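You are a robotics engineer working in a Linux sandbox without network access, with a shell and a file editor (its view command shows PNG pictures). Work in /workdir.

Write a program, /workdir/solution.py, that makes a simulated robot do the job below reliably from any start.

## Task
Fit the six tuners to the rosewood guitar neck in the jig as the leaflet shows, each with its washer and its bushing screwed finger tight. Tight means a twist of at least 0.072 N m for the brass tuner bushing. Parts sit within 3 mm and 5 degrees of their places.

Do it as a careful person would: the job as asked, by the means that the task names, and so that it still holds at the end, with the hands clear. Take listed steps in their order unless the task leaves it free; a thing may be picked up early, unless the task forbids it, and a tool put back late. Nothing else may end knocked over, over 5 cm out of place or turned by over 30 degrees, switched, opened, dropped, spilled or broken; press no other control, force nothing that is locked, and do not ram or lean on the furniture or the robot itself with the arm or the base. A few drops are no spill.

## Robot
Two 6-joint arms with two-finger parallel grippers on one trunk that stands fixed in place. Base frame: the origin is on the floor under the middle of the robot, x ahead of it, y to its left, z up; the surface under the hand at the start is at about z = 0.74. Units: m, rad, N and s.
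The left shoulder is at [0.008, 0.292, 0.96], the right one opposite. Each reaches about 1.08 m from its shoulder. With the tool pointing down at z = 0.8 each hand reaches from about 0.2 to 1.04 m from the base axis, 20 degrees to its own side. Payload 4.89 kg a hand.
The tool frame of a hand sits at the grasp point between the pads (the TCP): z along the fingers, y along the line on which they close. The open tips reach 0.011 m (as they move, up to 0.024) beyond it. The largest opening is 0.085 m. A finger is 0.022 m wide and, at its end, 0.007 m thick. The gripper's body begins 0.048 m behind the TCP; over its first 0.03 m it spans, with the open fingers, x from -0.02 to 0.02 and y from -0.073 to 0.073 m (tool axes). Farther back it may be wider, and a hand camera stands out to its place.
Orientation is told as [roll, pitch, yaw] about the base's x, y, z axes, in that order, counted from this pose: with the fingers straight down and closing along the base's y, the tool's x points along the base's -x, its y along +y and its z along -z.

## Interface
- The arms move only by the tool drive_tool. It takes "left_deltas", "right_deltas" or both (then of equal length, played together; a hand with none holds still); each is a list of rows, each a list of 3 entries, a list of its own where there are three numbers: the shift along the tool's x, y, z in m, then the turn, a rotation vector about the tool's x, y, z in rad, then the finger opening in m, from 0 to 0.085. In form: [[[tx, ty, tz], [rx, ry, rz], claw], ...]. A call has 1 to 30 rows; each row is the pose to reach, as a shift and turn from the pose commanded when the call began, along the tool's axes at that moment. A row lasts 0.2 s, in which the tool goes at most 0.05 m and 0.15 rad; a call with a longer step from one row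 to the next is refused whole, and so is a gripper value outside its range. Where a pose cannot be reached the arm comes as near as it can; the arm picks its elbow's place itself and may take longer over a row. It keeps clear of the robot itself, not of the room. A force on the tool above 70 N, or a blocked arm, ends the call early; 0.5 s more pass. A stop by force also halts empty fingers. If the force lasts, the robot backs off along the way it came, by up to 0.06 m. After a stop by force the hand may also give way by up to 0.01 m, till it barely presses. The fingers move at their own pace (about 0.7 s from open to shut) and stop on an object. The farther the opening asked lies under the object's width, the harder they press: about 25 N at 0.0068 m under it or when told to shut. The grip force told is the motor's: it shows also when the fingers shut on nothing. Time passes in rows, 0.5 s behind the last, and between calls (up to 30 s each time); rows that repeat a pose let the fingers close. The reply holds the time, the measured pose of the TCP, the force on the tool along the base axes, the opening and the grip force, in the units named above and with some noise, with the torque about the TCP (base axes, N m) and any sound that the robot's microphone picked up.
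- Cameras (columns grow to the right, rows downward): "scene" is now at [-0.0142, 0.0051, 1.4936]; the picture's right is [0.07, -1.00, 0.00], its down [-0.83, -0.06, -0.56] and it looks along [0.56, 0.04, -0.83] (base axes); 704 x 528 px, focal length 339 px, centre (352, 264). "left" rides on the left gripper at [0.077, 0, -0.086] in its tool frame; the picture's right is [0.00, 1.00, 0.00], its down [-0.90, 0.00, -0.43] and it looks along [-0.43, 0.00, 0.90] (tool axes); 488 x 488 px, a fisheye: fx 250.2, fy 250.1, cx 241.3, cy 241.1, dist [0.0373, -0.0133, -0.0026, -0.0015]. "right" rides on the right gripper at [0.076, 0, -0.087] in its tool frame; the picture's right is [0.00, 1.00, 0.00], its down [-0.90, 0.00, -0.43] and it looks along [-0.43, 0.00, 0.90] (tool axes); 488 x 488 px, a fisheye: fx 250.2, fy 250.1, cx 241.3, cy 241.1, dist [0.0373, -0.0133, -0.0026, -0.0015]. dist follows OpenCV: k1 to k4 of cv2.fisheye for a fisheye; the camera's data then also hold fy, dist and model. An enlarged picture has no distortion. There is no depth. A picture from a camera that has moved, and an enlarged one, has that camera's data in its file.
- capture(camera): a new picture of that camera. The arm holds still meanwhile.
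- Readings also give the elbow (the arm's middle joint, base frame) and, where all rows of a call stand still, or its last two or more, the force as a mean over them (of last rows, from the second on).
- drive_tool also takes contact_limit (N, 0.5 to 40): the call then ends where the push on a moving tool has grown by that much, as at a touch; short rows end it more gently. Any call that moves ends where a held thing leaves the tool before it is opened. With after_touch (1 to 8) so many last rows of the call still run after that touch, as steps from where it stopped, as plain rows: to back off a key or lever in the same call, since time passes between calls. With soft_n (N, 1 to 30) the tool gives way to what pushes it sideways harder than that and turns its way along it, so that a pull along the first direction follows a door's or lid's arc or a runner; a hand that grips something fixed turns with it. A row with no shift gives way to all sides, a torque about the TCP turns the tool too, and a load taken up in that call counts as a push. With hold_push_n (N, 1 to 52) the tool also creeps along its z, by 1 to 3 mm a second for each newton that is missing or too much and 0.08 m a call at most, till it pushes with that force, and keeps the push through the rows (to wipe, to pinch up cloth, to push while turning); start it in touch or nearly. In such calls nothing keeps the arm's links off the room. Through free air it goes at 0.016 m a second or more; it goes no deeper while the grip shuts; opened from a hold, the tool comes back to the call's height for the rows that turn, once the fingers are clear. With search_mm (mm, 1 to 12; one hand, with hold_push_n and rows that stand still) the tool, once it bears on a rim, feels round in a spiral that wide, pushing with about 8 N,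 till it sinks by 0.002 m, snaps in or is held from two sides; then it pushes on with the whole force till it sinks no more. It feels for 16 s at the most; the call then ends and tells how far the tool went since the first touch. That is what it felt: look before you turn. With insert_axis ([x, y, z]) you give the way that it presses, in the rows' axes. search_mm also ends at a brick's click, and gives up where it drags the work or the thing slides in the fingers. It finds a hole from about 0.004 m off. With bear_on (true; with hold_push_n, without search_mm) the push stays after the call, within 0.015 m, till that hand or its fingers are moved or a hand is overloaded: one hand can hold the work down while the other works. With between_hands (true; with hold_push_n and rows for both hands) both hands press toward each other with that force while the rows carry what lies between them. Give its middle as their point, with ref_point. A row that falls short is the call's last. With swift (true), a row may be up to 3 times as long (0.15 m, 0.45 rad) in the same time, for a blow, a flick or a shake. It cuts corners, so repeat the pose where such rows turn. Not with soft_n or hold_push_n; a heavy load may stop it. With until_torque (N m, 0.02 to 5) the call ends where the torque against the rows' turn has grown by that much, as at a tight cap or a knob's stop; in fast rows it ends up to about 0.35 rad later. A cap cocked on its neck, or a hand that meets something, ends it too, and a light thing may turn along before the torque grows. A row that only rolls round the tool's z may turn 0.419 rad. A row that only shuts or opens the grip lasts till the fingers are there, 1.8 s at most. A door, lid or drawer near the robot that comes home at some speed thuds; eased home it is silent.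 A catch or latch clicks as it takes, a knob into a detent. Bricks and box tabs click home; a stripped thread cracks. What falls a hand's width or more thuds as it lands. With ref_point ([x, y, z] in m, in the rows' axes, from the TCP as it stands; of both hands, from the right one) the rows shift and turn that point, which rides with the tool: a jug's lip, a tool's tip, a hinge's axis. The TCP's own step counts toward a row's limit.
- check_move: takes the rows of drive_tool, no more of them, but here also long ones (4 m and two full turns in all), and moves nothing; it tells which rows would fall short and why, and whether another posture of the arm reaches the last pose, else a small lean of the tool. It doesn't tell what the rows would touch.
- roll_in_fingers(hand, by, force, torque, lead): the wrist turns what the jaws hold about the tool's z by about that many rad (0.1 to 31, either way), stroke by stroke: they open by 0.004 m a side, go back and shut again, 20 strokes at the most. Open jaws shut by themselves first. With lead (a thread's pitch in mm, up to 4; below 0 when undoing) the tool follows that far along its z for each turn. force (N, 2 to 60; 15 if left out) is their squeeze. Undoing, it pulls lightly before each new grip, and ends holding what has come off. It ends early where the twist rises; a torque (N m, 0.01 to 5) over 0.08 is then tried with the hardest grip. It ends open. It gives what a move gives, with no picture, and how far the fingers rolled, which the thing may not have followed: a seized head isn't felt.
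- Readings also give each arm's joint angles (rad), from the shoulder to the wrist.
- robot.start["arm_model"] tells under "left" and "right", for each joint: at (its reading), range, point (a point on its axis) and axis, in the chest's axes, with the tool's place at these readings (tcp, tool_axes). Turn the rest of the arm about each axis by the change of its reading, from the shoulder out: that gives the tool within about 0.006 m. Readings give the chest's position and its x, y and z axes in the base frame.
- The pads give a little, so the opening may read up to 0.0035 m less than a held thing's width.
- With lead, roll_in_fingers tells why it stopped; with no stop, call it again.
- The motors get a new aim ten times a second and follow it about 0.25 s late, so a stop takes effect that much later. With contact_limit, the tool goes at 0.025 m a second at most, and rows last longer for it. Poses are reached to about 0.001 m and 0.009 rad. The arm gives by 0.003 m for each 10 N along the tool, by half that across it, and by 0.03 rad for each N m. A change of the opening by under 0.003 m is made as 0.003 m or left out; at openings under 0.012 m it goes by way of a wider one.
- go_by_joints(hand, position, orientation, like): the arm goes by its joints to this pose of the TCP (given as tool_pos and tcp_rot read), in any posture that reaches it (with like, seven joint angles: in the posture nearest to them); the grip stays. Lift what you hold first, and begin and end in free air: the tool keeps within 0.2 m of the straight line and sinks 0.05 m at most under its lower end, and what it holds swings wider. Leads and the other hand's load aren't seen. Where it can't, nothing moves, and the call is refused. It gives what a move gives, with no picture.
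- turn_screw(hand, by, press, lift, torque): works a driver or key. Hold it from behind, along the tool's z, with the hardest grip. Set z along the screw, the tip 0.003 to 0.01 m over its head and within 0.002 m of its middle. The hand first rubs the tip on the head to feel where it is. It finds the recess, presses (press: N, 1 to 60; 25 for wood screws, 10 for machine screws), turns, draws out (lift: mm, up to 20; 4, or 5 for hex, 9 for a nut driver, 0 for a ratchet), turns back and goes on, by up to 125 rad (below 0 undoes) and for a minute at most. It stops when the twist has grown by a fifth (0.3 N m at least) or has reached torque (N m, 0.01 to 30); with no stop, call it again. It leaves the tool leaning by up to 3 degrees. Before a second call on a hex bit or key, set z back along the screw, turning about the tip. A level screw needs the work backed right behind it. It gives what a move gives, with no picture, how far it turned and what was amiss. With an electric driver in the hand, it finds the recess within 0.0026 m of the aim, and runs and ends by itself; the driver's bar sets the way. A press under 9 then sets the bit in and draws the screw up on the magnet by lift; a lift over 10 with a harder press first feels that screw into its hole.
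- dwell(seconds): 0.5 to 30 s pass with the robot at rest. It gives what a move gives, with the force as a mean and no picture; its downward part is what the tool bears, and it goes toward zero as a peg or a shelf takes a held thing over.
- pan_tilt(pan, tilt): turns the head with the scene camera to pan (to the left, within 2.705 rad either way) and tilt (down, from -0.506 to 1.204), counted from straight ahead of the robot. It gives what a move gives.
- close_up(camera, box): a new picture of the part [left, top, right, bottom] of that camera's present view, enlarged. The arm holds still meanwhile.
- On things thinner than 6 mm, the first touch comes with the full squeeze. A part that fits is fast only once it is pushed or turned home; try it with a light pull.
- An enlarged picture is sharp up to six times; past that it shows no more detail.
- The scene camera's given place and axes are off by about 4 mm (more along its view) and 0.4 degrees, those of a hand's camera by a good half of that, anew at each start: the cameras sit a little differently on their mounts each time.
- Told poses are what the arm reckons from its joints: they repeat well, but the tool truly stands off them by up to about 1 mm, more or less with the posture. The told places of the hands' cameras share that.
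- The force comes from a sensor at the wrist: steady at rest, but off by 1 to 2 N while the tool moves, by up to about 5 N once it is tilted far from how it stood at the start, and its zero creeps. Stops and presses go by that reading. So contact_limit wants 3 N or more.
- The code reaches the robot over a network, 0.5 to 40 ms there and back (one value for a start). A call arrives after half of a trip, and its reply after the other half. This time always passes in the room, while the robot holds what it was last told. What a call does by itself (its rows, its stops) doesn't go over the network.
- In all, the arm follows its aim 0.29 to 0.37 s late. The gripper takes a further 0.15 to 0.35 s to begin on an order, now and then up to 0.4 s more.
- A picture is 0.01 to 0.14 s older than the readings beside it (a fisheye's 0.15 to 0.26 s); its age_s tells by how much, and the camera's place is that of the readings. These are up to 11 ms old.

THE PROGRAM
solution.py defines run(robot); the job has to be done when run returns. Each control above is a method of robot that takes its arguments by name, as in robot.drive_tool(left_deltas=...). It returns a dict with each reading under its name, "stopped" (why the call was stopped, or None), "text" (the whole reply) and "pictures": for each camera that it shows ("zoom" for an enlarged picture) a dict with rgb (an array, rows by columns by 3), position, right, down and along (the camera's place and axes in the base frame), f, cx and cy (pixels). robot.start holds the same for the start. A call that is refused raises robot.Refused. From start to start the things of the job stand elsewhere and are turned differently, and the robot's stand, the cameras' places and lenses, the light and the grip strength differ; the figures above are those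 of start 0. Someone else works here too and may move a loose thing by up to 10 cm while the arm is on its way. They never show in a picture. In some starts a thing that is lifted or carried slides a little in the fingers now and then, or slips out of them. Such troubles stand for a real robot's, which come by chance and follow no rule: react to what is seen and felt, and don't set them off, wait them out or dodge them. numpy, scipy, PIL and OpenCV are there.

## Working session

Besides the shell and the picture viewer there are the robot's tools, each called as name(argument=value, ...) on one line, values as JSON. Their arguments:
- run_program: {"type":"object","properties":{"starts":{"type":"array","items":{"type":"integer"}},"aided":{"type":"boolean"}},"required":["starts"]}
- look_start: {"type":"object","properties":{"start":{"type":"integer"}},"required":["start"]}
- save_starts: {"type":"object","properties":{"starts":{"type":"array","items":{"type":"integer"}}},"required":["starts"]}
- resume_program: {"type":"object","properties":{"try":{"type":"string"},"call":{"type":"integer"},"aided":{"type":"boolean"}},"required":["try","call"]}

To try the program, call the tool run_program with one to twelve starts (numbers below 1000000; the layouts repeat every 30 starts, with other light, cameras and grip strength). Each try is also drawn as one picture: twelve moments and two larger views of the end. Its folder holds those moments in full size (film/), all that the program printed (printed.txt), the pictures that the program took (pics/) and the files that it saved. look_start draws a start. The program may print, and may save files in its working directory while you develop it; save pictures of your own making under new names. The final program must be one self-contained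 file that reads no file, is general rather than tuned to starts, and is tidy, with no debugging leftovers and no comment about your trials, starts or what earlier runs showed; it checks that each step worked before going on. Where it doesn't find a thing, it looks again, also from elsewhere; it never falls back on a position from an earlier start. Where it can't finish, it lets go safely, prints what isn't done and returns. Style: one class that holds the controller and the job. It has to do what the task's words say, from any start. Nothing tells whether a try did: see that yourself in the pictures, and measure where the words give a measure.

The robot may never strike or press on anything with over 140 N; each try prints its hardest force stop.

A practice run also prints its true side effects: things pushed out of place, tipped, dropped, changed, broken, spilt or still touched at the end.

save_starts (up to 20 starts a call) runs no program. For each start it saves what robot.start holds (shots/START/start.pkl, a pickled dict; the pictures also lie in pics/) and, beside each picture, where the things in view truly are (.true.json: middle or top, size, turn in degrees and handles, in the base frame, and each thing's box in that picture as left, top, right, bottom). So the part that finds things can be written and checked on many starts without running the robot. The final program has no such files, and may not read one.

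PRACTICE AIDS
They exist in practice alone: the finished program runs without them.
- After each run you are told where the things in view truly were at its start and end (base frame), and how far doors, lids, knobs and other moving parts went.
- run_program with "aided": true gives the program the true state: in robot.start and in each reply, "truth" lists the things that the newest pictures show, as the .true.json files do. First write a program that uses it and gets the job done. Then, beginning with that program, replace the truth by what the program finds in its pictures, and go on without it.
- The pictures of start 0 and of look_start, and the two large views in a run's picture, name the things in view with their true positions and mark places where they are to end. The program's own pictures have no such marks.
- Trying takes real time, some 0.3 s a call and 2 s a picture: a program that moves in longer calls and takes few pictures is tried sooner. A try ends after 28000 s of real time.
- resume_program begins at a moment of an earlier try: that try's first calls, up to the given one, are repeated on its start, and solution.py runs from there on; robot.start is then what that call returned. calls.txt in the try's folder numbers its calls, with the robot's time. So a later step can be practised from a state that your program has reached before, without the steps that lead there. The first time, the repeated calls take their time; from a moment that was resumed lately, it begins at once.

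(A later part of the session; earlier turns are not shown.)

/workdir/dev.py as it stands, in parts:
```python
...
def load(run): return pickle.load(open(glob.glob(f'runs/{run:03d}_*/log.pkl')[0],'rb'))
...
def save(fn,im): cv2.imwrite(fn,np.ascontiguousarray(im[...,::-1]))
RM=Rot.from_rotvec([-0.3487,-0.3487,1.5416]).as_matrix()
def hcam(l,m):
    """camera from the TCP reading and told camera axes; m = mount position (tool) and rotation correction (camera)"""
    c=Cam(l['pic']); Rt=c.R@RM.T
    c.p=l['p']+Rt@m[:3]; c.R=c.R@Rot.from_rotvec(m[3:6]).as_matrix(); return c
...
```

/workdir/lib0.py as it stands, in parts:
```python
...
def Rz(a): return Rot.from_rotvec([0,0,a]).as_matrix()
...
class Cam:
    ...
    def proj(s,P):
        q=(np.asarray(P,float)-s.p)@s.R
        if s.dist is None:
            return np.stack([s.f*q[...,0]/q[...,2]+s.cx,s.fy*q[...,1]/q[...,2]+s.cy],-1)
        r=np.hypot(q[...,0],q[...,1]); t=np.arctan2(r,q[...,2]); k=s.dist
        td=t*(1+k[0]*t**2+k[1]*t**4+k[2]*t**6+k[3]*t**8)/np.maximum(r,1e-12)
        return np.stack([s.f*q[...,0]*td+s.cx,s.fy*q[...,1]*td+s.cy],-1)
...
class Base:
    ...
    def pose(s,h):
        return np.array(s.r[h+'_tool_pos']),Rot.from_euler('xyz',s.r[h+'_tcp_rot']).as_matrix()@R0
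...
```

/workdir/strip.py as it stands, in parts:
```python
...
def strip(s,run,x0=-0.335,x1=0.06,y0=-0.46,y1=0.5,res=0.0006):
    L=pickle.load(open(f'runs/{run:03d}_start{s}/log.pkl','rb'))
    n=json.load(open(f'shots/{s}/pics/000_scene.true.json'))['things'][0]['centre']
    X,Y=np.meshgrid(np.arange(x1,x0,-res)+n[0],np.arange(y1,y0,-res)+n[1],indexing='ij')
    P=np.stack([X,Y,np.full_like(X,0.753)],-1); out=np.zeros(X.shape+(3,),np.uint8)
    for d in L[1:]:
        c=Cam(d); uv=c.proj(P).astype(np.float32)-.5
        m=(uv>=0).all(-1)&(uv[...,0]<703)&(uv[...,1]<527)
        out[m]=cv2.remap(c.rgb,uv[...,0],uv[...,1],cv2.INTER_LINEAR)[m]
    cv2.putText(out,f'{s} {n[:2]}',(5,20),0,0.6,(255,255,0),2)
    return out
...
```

View /workdir/v/a.png

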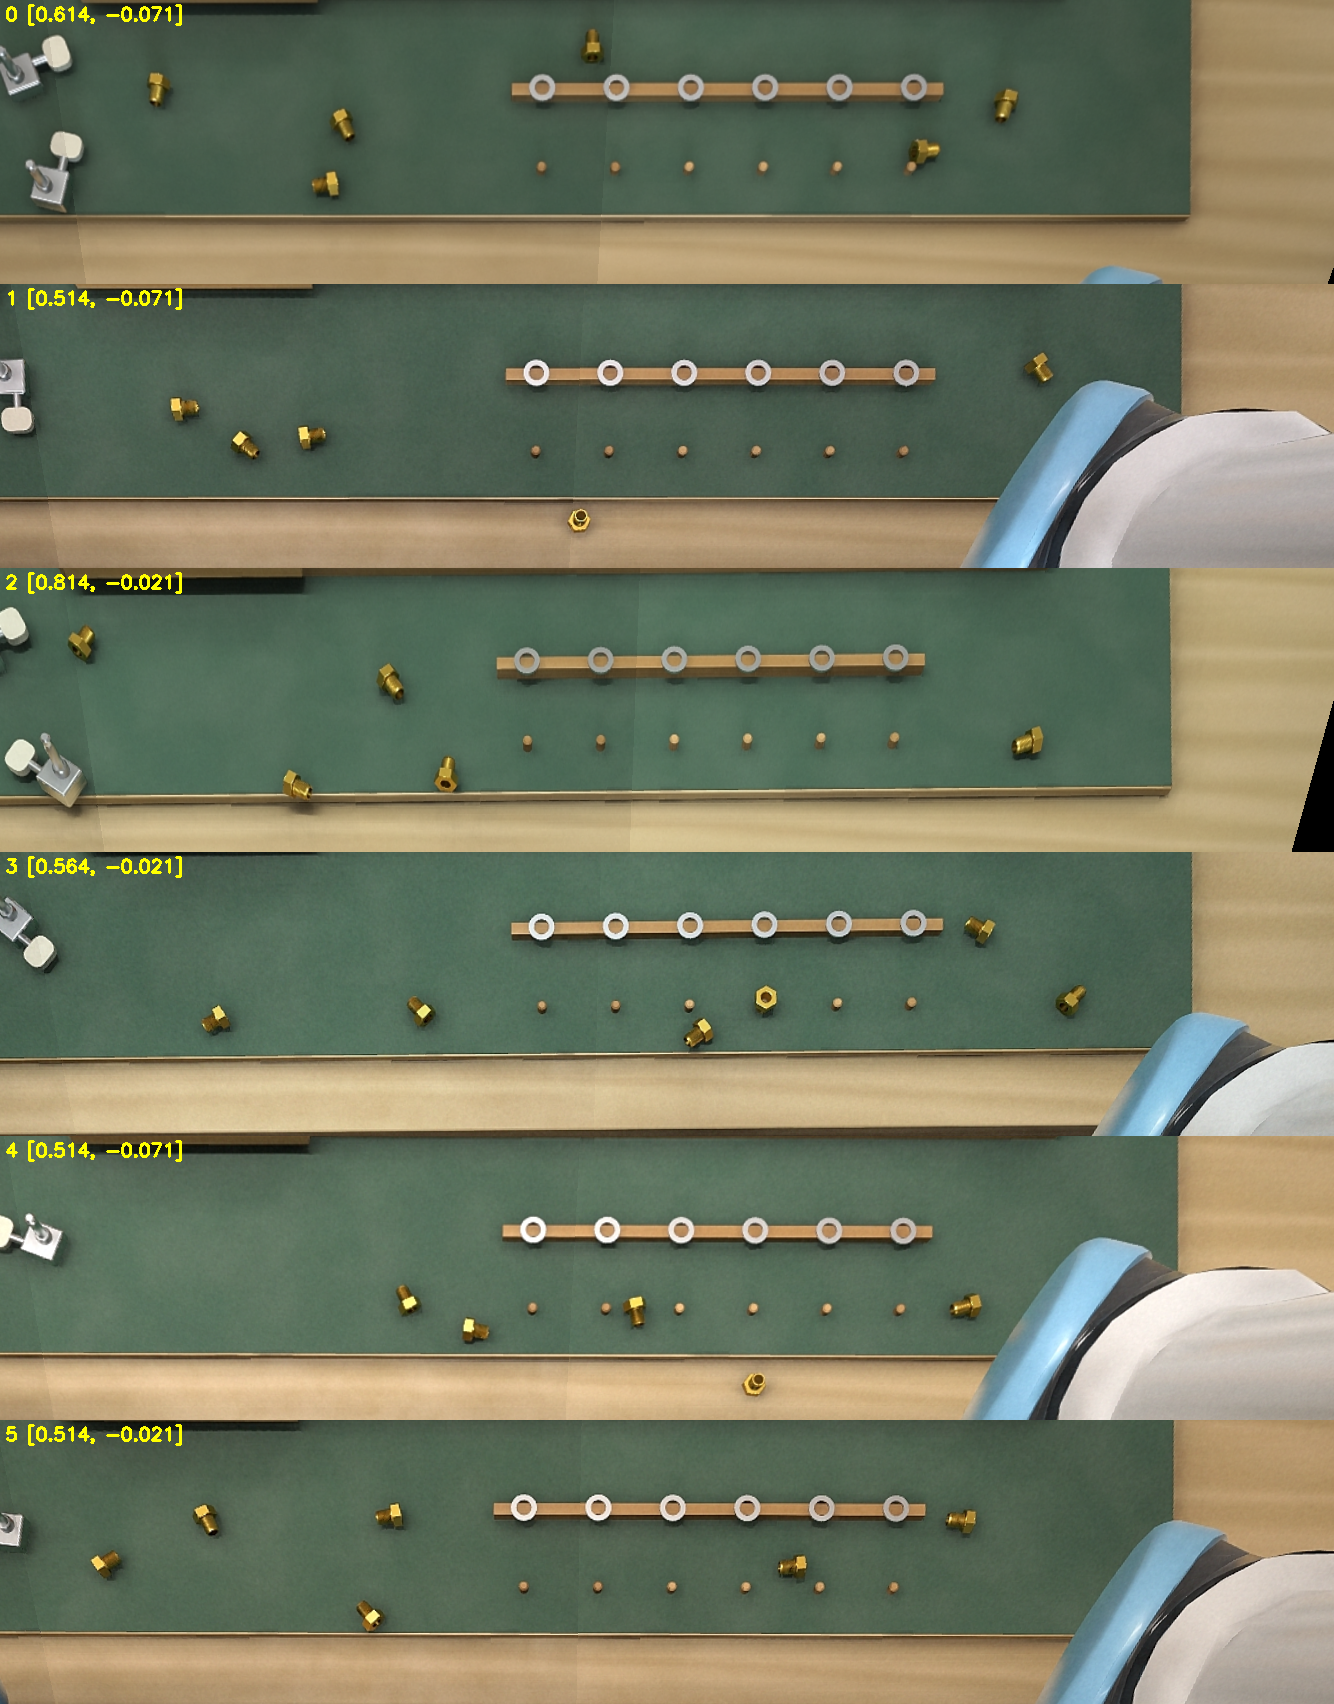

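View /workdir/v/b.png

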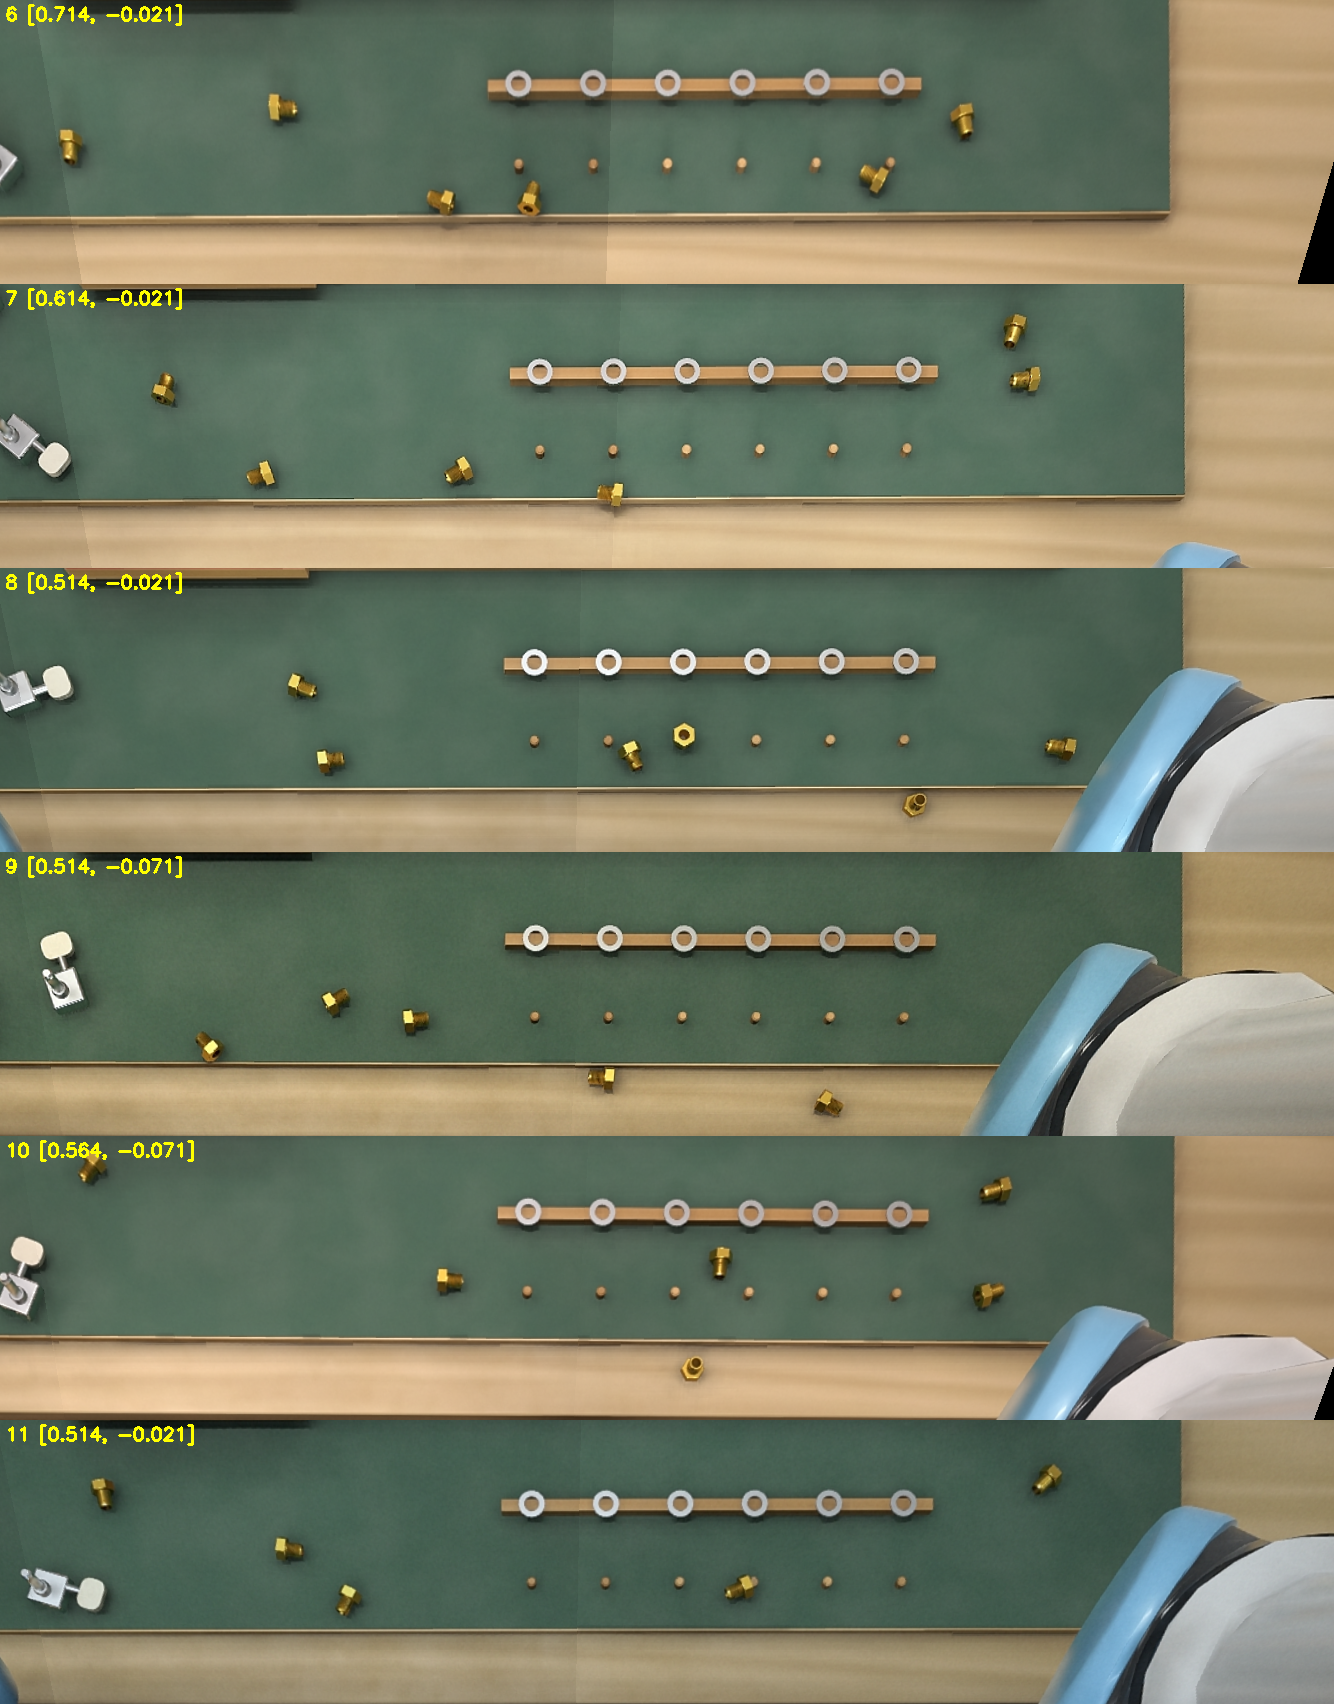

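```bash
cd /workdir; cat > t.py <<'E'
from dev import *
import json
def chroma(c,P,r=1):
    uv=c.proj(np.array(P)); u,v=int(uv[0]),int(uv[1])
    if not(r<=u<c.rgb.shape[1]-r and r<=v<c.rgb.shape[0]-r): return None
    m=np.median(c.rgb[v-r:v+r+1,u-r:u+r+1].reshape(-1,3),0)+4
    return np.array([np.log(m[0]/m[1]),np.log(m[2]/m[1]),m[1]])
for s in range(12):
    L=pickle.load(open(f'runs/007_start{s}/log.pkl','rb')); T=json.load(open(f'shots/{s}/pics/000_scene.true.json'))['things']
    n=np.array(T[0]['centre']); out=[]
    for k in (1,2,3):
        c=Cam(L[k]); f=c.rgb.astype(float)+4; a=np.log(f[...,0]/f[...,1]); b=np.log(f[...,2]/f[...,1]); m=(a<-.15)&(b<0)
        out.append(np.array([np.median(a[m]),np.median(b[m]),np.median(f[...,1][m])]))
    c=Cam(L[1]); ks=[];bs=[]
    for t in T:
        if t['name'].endswith('tuner'):
            R=Rz(np.radians(t['yaw'])); sg=1 if t['name'][0]=='b' else -1
            for lst,o in((ks,[2*sg,-14.5,0]),(bs,[2*sg,5,0])):
                v=chroma(c,np.array(t['centre'])*[1,1,0]+[0,0,.759]+R@np.array(o)*[1,1,1]/1000)
                if v is not None: lst.append(v)
    tab=chroma(Cam(L[2]),n+[-.315,0.1,-.043],3); red=chroma(Cam(L[1]),n+[-.127,0.24,-.005],3)
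    np.set_printoptions(precision=2)
    print(s,'mat',*out,'key',np.max(ks,0)[2],'table',tab,'red',red)
st=pickle.load(open('shots/0/start.pkl','rb'))
for h in('left','right'):
    m=st['arm_model'][h]; P=np.array(m['point']); A=np.array(m['axis'])
    np.set_printoptions(precision=4)
    print(h,[ (round(float((P[j]-P[i])@A[1]),4),round(float(np.linalg.norm(np.cross(P[j]-P[i],A[1]))),4)) for i,j in((0,1),(1,3),(3,4),(4,5),(5,6))])
E
python3 t.py
cat > t2.py <<'E'
from dev import *
L=load(6); m=np.load('mount0.npy'); m[2]=-0.0864
# finger pictures: back-project the tip corners
for l in L[11:]:
    c=hcam(l,m); Rt=Cam(l['pic']).R@RM.T; w=l['w']
    tip=np.interp(w,[0,.012,.02,.03,.04,.06,.085],[.0241,.0245,.0243,.0235,.0224,.0188,.0109])
    im=cv2.resize(l['pic']['rgb'],None,fx=2,fy=2,interpolation=cv2.INTER_CUBIC); im=(255*(im/255.)**0.6).astype(np.uint8)
    for s in(-1,1):
        V=np.array([[x,s*(w/2+y),tip-z] for x in(-.011,.011) for y in(0,.007) for z in(0,.0375)])
        uv=c.proj(V@Rt.T+l['p'])*2
        for i in range(8):
            for j in range(i):
                if bin(i^j).count('1')==1: cv2.line(im,tuple((uv[i]*16).astype(int)),tuple((uv[j]*16).astype(int)),(255,0,0),1,cv2.LINE_AA,4)
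    l['im']=im
save('v/a.png',np.vstack([L[11]['im'][250:700],L[14]['im'][150:600],L[15]['im'][100:550]]))
E
python3 t2.py
```

```text
0 mat [-0.24 -0.18 88.  ] [-0.23 -0.19 92.  ] [-0.23 -0.19 91.  ] key 213.0 table [  0.15  -0.31 157.  ] red [ 0.93 -0.13 64.  ]
1 mat [-0.22 -0.15 92.  ] [-0.21 -0.16 96.  ] [-0.21 -0.16 93.  ] key 218.0 table [  0.15  -0.25 162.  ] red [ 0.92 -0.07 71.  ]
2 mat [ -0.28  -0.19 106.  ] [ -0.28  -0.19 108.  ] [ -0.28  -0.19 105.  ] key 234.0 table [  0.09  -0.27 193.  ] red [ 0.89 -0.15 73.  ]
3 mat [ -0.26  -0.18 103.  ] [ -0.26  -0.18 109.  ] [ -0.26  -0.18 105.  ] key 247.0 table [  0.11  -0.24 198.  ] red [ 0.85 -0.12 79.  ]
4 mat [ -0.21  -0.19 110.  ] [ -0.21  -0.18 114.  ] [ -0.21  -0.18 110.  ] key 255.0 table [  0.15  -0.26 198.  ] red [ 0.88 -0.11 84.  ]
5 mat [-0.2 -0.2 96. ] [ -0.2   -0.21 101.  ] [-0.2 -0.2 98. ] key 214.0 table [  0.18  -0.29 164.  ] red [ 0.91 -0.15 70.  ]
6 mat [ -0.22  -0.16 105.  ] [ -0.21  -0.16 105.  ] [ -0.21  -0.16 104.  ] key 88.0 table [  0.16  -0.27 180.  ] red [ 0.93 -0.11 75.  ]
7 mat [ -0.23  -0.16 105.  ] [ -0.23  -0.16 114.  ] [ -0.23  -0.16 113.  ] key 231.0 table [  0.13  -0.25 196.  ] red [ 0.91 -0.1  75.  ]
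8 mat [-0.25 -0.16 95.  ] [ -0.24  -0.17 104.  ] [ -0.24  -0.17 103.  ] key 228.0 table [  0.12  -0.25 174.  ] red [ 0.88 -0.12 72.  ]
9 mat [ -0.23  -0.22 100.  ] [ -0.23  -0.22 101.  ] [-0.23 -0.22 95.  ] key 227.0 table [  0.13  -0.3  176.  ] red [ 0.87 -0.16 76.  ]
10 mat [ -0.21  -0.16 101.  ] [ -0.21  -0.16 107.  ] [-0.21 -0.16 99.  ] key 188.0 table [  0.17  -0.24 191.  ] red [ 0.89 -0.1  81.  ]
11 mat [-0.29 -0.14 90.  ] [-0.28 -0.15 93.  ] [-0.28 -0.15 92.  ] key 209.0 table [  0.08  -0.23 158.  ] red [ 0.84 -0.06 65.  ]
left [(-0.138, 0.0), (0.131, 0.425), (0.0001, 0.392), (-0.127, 0.0), (-0.0, 0.1415)]
right [(0.138, 0.0), (-0.131, 0.425), (0.0, 0.392), (0.1269, 0.0001), (-0.0, 0.1414)]
```

View /workdir/v/a.png

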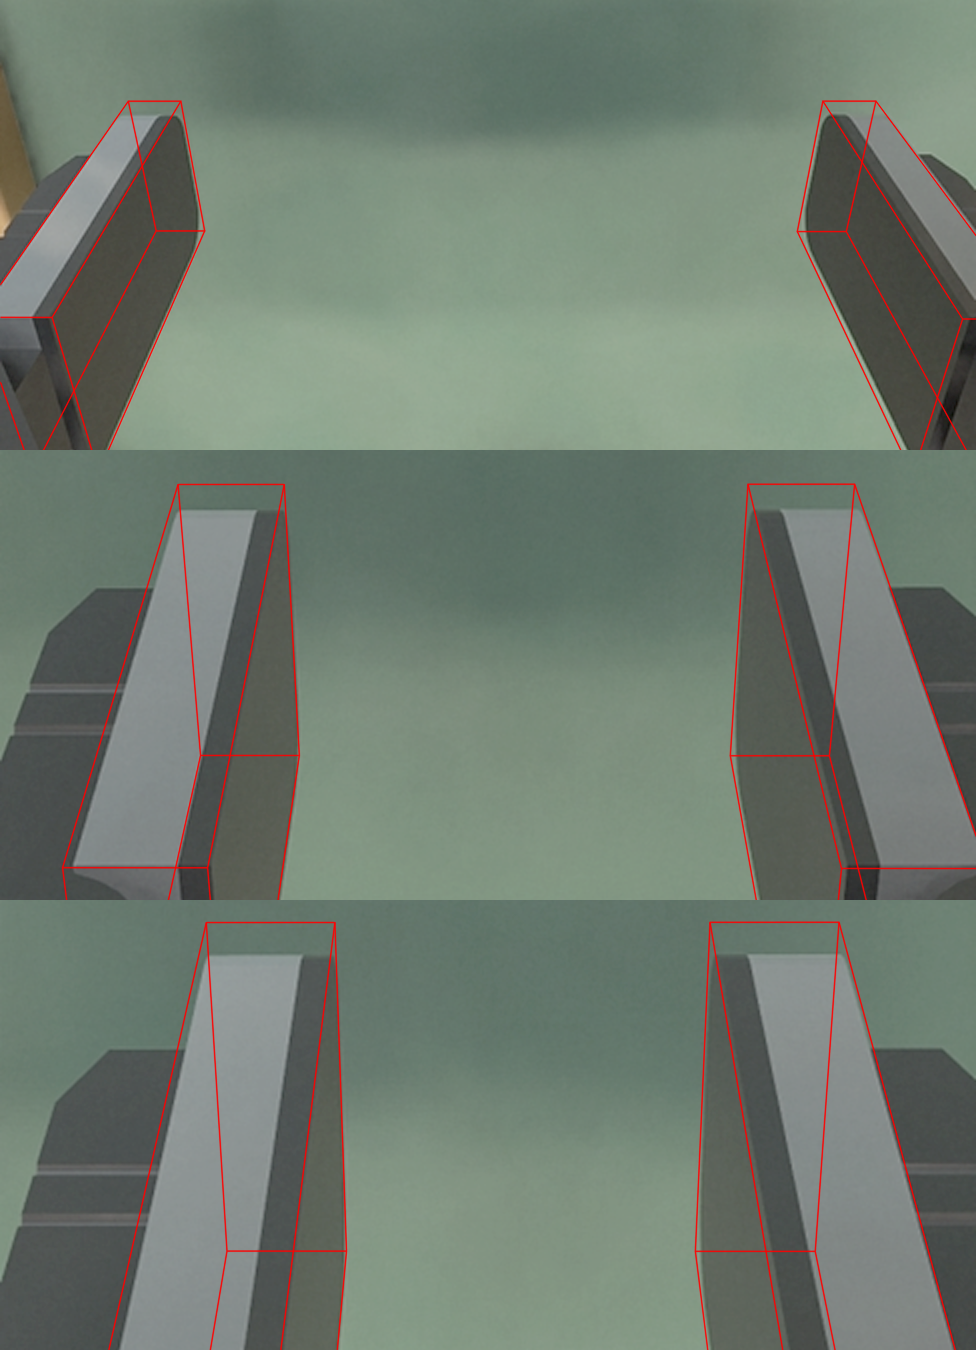

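```bash
mkdir -p /workdir/src; cd /workdir; cat > src/10_geometry.py <<'E'
# ---------------------------------------------------------------- geometry

def turn(yaw=0.0, pitch=0.0, roll=0.0):
    return Rotation.from_euler("ZYX", [yaw, pitch, roll]).as_matrix()


def tool_axes(pose):
    """Axes of a tool pose [x, y, z, yaw, pitch, roll]; a positive pitch raises the camera."""
    return turn(*pose[3:]) @ FINGERS_DOWN


def wrap(angle):
    return (angle + np.pi) % (2 * np.pi) - np.pi


def heading(yaw):
    return np.array([np.cos(yaw), np.sin(yaw), 0.0])


def tip_reach(opening):
    """How far the fingertips stand out beyond the TCP."""
    return float(np.interp(opening, *TIP_REACH))


def ring(radius, z, corners=24):
    a = np.arange(corners) * 2 * np.pi / corners
    return np.stack([radius * np.cos(a), radius * np.sin(a), np.full(corners, z)], 1)


def slab(length, width, rounding, heights, centre=(0.0, 0.0)):
    """Corner points of a rounded rectangle at each of the heights."""
    a = np.radians([q * 90 + d for q in range(4) for d in (1, 30, 60, 89)])
    x = np.sign(np.cos(a)) * (length / 2 - rounding) + rounding * np.cos(a) + centre[0]
    y = np.sign(np.sin(a)) * (width / 2 - rounding) + rounding * np.sin(a) + centre[1]
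    return np.vstack([np.stack([x, y, np.full(len(a), z)], 1) for z in heights])


def placed(parts, position, axes):
    return [part @ axes.T + position for part in parts]


E
cat > src/20_vision.py <<'E'
# ---------------------------------------------------------------- vision

def camera_axes(picture):
    u, _, v = np.linalg.svd(np.array([picture[k] for k in ("right", "down", "along")], float).T)
    return u @ v


def make_view(picture, position=None, axes=None):
    return SimpleNamespace(
        rgb=np.asarray(picture["rgb"]), f=picture["f"],
        centre=np.array([picture["cx"], picture["cy"]], float),
        position=np.array(picture["position"], float) if position is None else position,
        axes=camera_axes(picture) if axes is None else axes)


def project(view, points):
    q = (np.asarray(points) - view.position) @ view.axes
    return view.f * q[..., :2] / np.maximum(q[..., 2:], 1e-3) + view.centre - 0.5


def on_plane(view, pixels, z):
    q = (np.asarray(pixels, float) + 0.5 - view.centre) / view.f
    rays = np.concatenate([q, np.ones_like(q[..., :1])], -1) @ view.axes.T
    return view.position + rays * (z - view.position[2]) / rays[..., 2:]


def plan_view(view, image, centre, half, step):
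    """The image redrawn on the level plane through centre (rows along x, columns along y),
    and the place of each of its pixels."""
    nx, ny = (np.broadcast_to(half, 2) / step).astype(int)
    x, y = np.meshgrid(np.arange(-nx, nx + 1) * step, np.arange(-ny, ny + 1) * step, indexing="ij")
    grid = np.stack([x, y, np.zeros_like(x)], -1) + centre
    uv = project(view, grid).astype(np.float32)
    return cv2.remap(image, uv[..., 0], uv[..., 1], cv2.INTER_LINEAR), grid


def colours(view, blur=0.8):
    """Log ratios of red and of blue to green, and the smoothed picture."""
    rgb = cv2.GaussianBlur(view.rgb.astype(np.float32), (0, 0), blur) + 5
    return np.log(rgb[..., 0] / rgb[..., 1]), np.log(rgb[..., 2] / rgb[..., 1]), rgb


def ramp(value, low, high):
    return np.clip((value - low) / (high - low), 0, 1).astype(np.float32)


def greyness(view):
    red, blue, _ = colours(view)
    return ramp(np.hypot(red - 0.01, 0.7 * (blue + 0.03)), 0.24, 0.08)


def greenness(view):
    red, blue, _ = colours(view, 1.2)
    return ramp(red, -0.04, -0.16) * ramp(blue, 0.08, -0.02) * ramp(blue, -0.6, -0.45)


def redness(view):
    red, blue, _ = colours(view)
    return ramp(red, 0.35, 0.75) * ramp(blue, -0.5, -0.3)


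def brassiness(view):
    red, blue, _ = colours(view)
    return ramp(blue + 0.5 * np.maximum(red, 0), -0.35, -0.75) * ramp(red, 0.75, 0.55)


def pocket_shade(view):
    rgb = colours(view)[2]
    paint = rgb[..., 0] - rgb[..., 1]
    return -paint / max(np.percentile(paint, 90), 20)


def darkness(view):
    return -np.log(colours(view)[2].mean(-1) + 10)


def inside(polygon, pixels):
    """Depth of the pixels in a convex polygon that cv2.convexHull has ordered."""
    side = np.roll(polygon, -1, 0) - polygon
    inward = np.stack([-side[:, 1], side[:, 0]], 1) / (np.linalg.norm(side, axis=1)[:, None] + 1e-9)
    return (pixels @ inward.T - (polygon * inward).sum(1)).min(1)


def outline(view, parts, hiding, spacing=5.0):
    """Samples on the visible outline of convex parts: the two corners that each lies between,
    its share of the way from the first to the second, and its outward normal."""
    corners = [project(view, part) for part in parts + hiding]
    hulls = [cv2.convexHull(c.astype(np.float32), returnPoints=False)[:, 0] for c in corners]
    samples, offset = [], 0
    for k, (uv, hull) in enumerate(zip(corners[:len(parts)], hulls)):
        after = np.roll(hull, -1)
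        side = uv[after] - uv[hull]
        length = np.linalg.norm(side, axis=1) + 1e-9
        way = np.linspace(0, length.sum(), int(np.clip(length.sum() / spacing, 12, 120)), endpoint=False)
        n = np.searchsorted(np.cumsum(length), way, side="right")
        share = (way - np.cumsum(length)[n] + length[n]) / length[n]
        pixels = uv[hull[n]] + side[n] * share[:, None]
        seen = np.ones(len(n), bool)
        for j in range(len(corners)):
            if j != k:
                seen &= inside(corners[j][hulls[j]], pixels) < -2
        normal = np.stack([side[n, 1], -side[n, 0]], 1) / length[n, None]
        samples.append([a[seen] for a in (hull[n] + offset, after[n] + offset, share, normal)])
        offset += len(uv)
    return [np.concatenate(column) for column in zip(*samples)]


def find_edges(image, pixels, normals, reach):
    """Offset along each normal at which the image falls most steeply, and that fall."""
    way = np.arange(-reach - 3, reach + 3.01, 0.5)
    spots = pixels[:, None] + way[None, :, None] * normals[:, None]
    profile = map_coordinates(image, [spots[..., 1], spots[..., 0]], order=1, cval=np.nan)
    fall = -gaussian_filter1d(profile, 2, axis=1, order=1)[:, 5:-5] * 8
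    in_picture = np.isfinite(profile[:, len(way) // 2])
    fall, way = np.nan_to_num(fall), way[5:-5]
    best = (fall * (1 - 0.4 * (way / reach) ** 2))[:, 1:-1].argmax(1) + 1
    before, peak, after = (fall[np.arange(len(best)), best + d] for d in (-1, 0, 1))
    fine = np.clip(0.5 * (before - after) / np.minimum(before - 2 * peak + after, -1e-9), -1, 1)
    return way[best] + 0.5 * fine, peak, in_picture


def fit_outlines(images, scene, guess, spread, reaches, contrast=0.12):
    """Fit parameters so that modelled outlines lie on the edges of the images.

    scene(parameters) gives for each image its view, the convex parts that stand out in it and
    the parts that may hide them. spread is how far each parameter may be off its guess, and
    reaches are the search widths of the rounds in metres. Returns the parameters and, for each
    image, the share of the outline that was found in place."""
    guess, spread = np.array(guess, float), np.array(spread, float)
    x, shares = guess.copy(), []

    def sampled(parameters, samples):
        spots = []
        for (view, parts, _), (first, second, share, _) in zip(scene(parameters), samples):
            uv = project(view, np.vstack(parts))
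            spots.append(uv[first] + (uv[second] - uv[first]) * share[:, None])
        return spots

    for reach in reaches:
        sights = scene(x)
        samples = [outline(*sight) for sight in sights]
        spots = sampled(x, samples)
        offsets, weights, shares = [], [], []
        for image, (view, parts, _), sample, pixels in zip(images, sights, samples, spots):
            scale = view.f / max((np.vstack(parts).mean(0) - view.position) @ view.axes[:, 2], 0.02)
            width = max(2.5, reach * scale)
            offset, fall, in_picture = find_edges(image, pixels, sample[3], width)
            offsets.append(offset)
            weights.append(np.where(fall > contrast, 1 / (0.3 * width), 0))
            hits = (fall > contrast) & (abs(offset) < max(1.5, 0.0004 * scale))
            shares.append(hits.sum() / max(in_picture.sum(), 0.5 * len(hits), 1))
        offsets, weights = np.concatenate(offsets), np.concatenate(weights)
        normals, spots = np.vstack([s[3] for s in samples]), np.vstack(spots)
        slopes = np.stack([((np.vstack(sampled(x + 0.01 * step, samples)) - spots) * normals).sum(1) * 100
                           for step in np.diag(spread)], 1)
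        change = np.zeros(len(x))
        for _ in range(8):
            w = weights ** 2 / (1 + (weights * (offsets - slopes @ change)) ** 2) ** 2
            change = np.linalg.solve(slopes.T @ (slopes * w[:, None]) + np.eye(len(x)),
                                     slopes.T @ (w * offsets) + (guess - x) / spread)
        x = x + change * spread
    return x, shares


def silhouette(view, parts):
    mask = np.zeros(view.rgb.shape[:2], np.uint8)
    for part in parts:
        hull = cv2.convexHull(np.clip(project(view, part), -2000, 2000).astype(np.float32))
        cv2.fillConvexPoly(mask, np.round(hull * 16).astype(np.int32), 1, cv2.LINE_8, 4)
    return mask


E
cat > src/00_head.py <<'E'
from types import SimpleNamespace

import cv2
import numpy as np
from scipy.ndimage import gaussian_filter1d, map_coordinates
from scipy.spatial.transform import Rotation

MM = 0.001
UP = np.array([0.0, 0.0, 1.0])
FINGERS_DOWN = np.diag([-1.0, 1.0, -1.0])
TIP_REACH = np.array([[0, 12, 20, 30, 40, 60, 85], [24.1, 24.5, 24.3, 23.5, 22.4, 18.8, 10.9]]) * MM


E
cat > dv.py <<'E'
import pickle,glob,json,sys,os
for _f in sorted(glob.glob('/workdir/src/[0-4]*.py')): exec(open(_f).read())
np.set_printoptions(precision=4,suppress=True,linewidth=170)
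def load(run,s='*'): return pickle.load(open(glob.glob(f'runs/{run:03d}_start{s}/log.pkl')[0],'rb'))
def save(fn,im): cv2.imwrite(fn,np.ascontiguousarray(im[...,::-1]))
def draw(view,parts,hiding=[],k=1,im=None,col=(255,0,255)):
    if im is None: im=cv2.resize(view.rgb,None,fx=k,fy=k,interpolation=cv2.INTER_CUBIC)
    a,b,s,n=outline(view,parts,hiding,3); uv=project(view,np.vstack(parts)); P=uv[a]+(uv[b]-uv[a])*s[:,None]
    for p in (P+.5)*k-.5:
        x,y=int(round(p[0])),int(round(p[1]))
        if 0<=x<im.shape[1] and 0<=y<im.shape[0]: im[y:y+(k>1)+1,x:x+(k>1)+1]=col
    return im
def tile(ims,cols):
    h=max(i.shape[0] for i in ims); w=max(i.shape[1] for i in ims); out=np.zeros((h*((len(ims)+cols-1)//cols),w*cols,3),np.uint8)
    for k,i in enumerate(ims):
        if i.ndim==2: i=np.repeat((np.clip(i,0,1)*255).astype(np.uint8)[...,None],3,2)
        out[k//cols*h:k//cols*h+i.shape[0],k%cols*w:k%cols*w+i.shape[1]]=i
    return out
RM=Rotation.from_rotvec([-0.3487,-0.3487,1.5416]).as_matrix()
def hview(l,m):
    A=camera_axes(l['pic']); return make_view(l['pic'],l['p']+A@RM.T@m[:3],A@Rotation.from_rotvec(m[3:6]).as_matrix())
E
cat > cal2.py <<'E'
from dv import *
L=load(6)
def fingers(w,r=3.7*MM,gap=0,dz=0,hw=11*MM):
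    prof=slab(2*hw,37.5*MM,r,[0],(0,tip_reach(w)+dz-18.75*MM))
    parts=[np.vstack([np.stack([prof[:,0],np.full(16,s*(w/2+y)),prof[:,1]],1) for y in(gap,6.5*MM)]) for s in(-1,1)]
    hide=[np.array([[x,s*(w/2+y),tip_reach(w)+z] for x in(-.013,.013) for y,z in((.005,.003),(.02,.003),(.005,-.03),(.02,-.03))]) for s in(-1,1)]
    hide+=[np.array([[x,y,tip_reach(w)+z] for x in(-.013,.013) for y in(-.06,.06) for z in(-.036,-.045)])]
    return parts,hide
P=L[:6]; Fi=[L[11],L[12],L[13],L[14],L[15]]
ims=[pocket_shade(make_view(l['pic'])) for l in P]+[greyness(make_view(l['pic'])) for l in Fi]
def scene(x):
    pk=[slab(x[12],x[13],0.7*MM,[0],(i*x[10],j*x[11])) for i in(-1,1) for j in(-1,0,1)]
    out=[(hview(l,x[:6]),placed(pk,x[6:9],turn(x[9])),[]) for l in P]
    for l in Fi:
        A=camera_axes(l['pic'])@RM.T; a,b=fingers(l['w'],x[14],x[15])
        out.append((hview(l,x[:6]),placed(a,l['p'],A),placed(b,l['p'],A)))
    return out
g=[.0767,0,-.0868,0,0,0,.487,.152,.778,0,.0255,.044,.022,.021,.0037,0]
x,sh=fit_outlines(ims,scene,g,[.002]*3+[.005]*3+[.005]*3+[.02]+[.0005]*4+[.001,.0003],np.array([6,4,2,1,.6,.4,.4,.4])*MM)
print(x*1000,np.round(sh,2)); m=x[:6]; np.save('mount0.npy',m)
T=L[6:11]; V=[hview(l,m) for l in T]; ims=[greyness(v) for v in V]
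def tuner(d):
    return [slab(d[0],d[1],.8*MM,[d[2]]), slab(d[3],d[4],d[12],[d[5],d[6]],(d[7],d[8]))], [np.vstack([ring(.0035,.01),ring(.0035,.039)])+[.002,.0023,0], slab(.014,.005,.0005,[.005,.01],(-.014,-.004))]
def scene(x):
    a,b=tuner(x[3:]); return [(v,placed(a,[x[0],x[1],.749],turn(x[2])),placed(b,[x[0],x[1],.749],turn(x[2]))) for v in V]
g=[.402,.2625,np.radians(111),.02,.019,.0095,.014,.018,.005,.01,-.025,-.004,0,0,0,.005]
x,sh=fit_outlines(ims,scene,g,[.003,.003,.1]+[.001]*13,np.array([4,3,2,1,.6,.4,.4,.4])*MM)
print(x*1000,np.round(sh,2))
save('v/a.png',tile([draw(*s) for s in scene(x)]+[ims[1]],3))
E
python3 cal2.py
```

```text
[ 71.7815  -1.5972 -85.5145  -1.1662  -6.5686   3.8244 486.9271 152.9208 779.0999  -1.3588  25.1876  43.4806  21.5964  20.6916   5.2959   0.0787] [1.   1.   1.   1.   1.   1.   0.97 1.   1.   1.   1.  ]
[ 402.2027  261.0525 1937.4646   20.7753   19.8533   10.1486   14.0371   17.9033    5.8605   10.7268  -25.3534   -3.9415    0.        0.        0.        5.0256] [0.54 0.6  0.98 0.99 1.  ]
```

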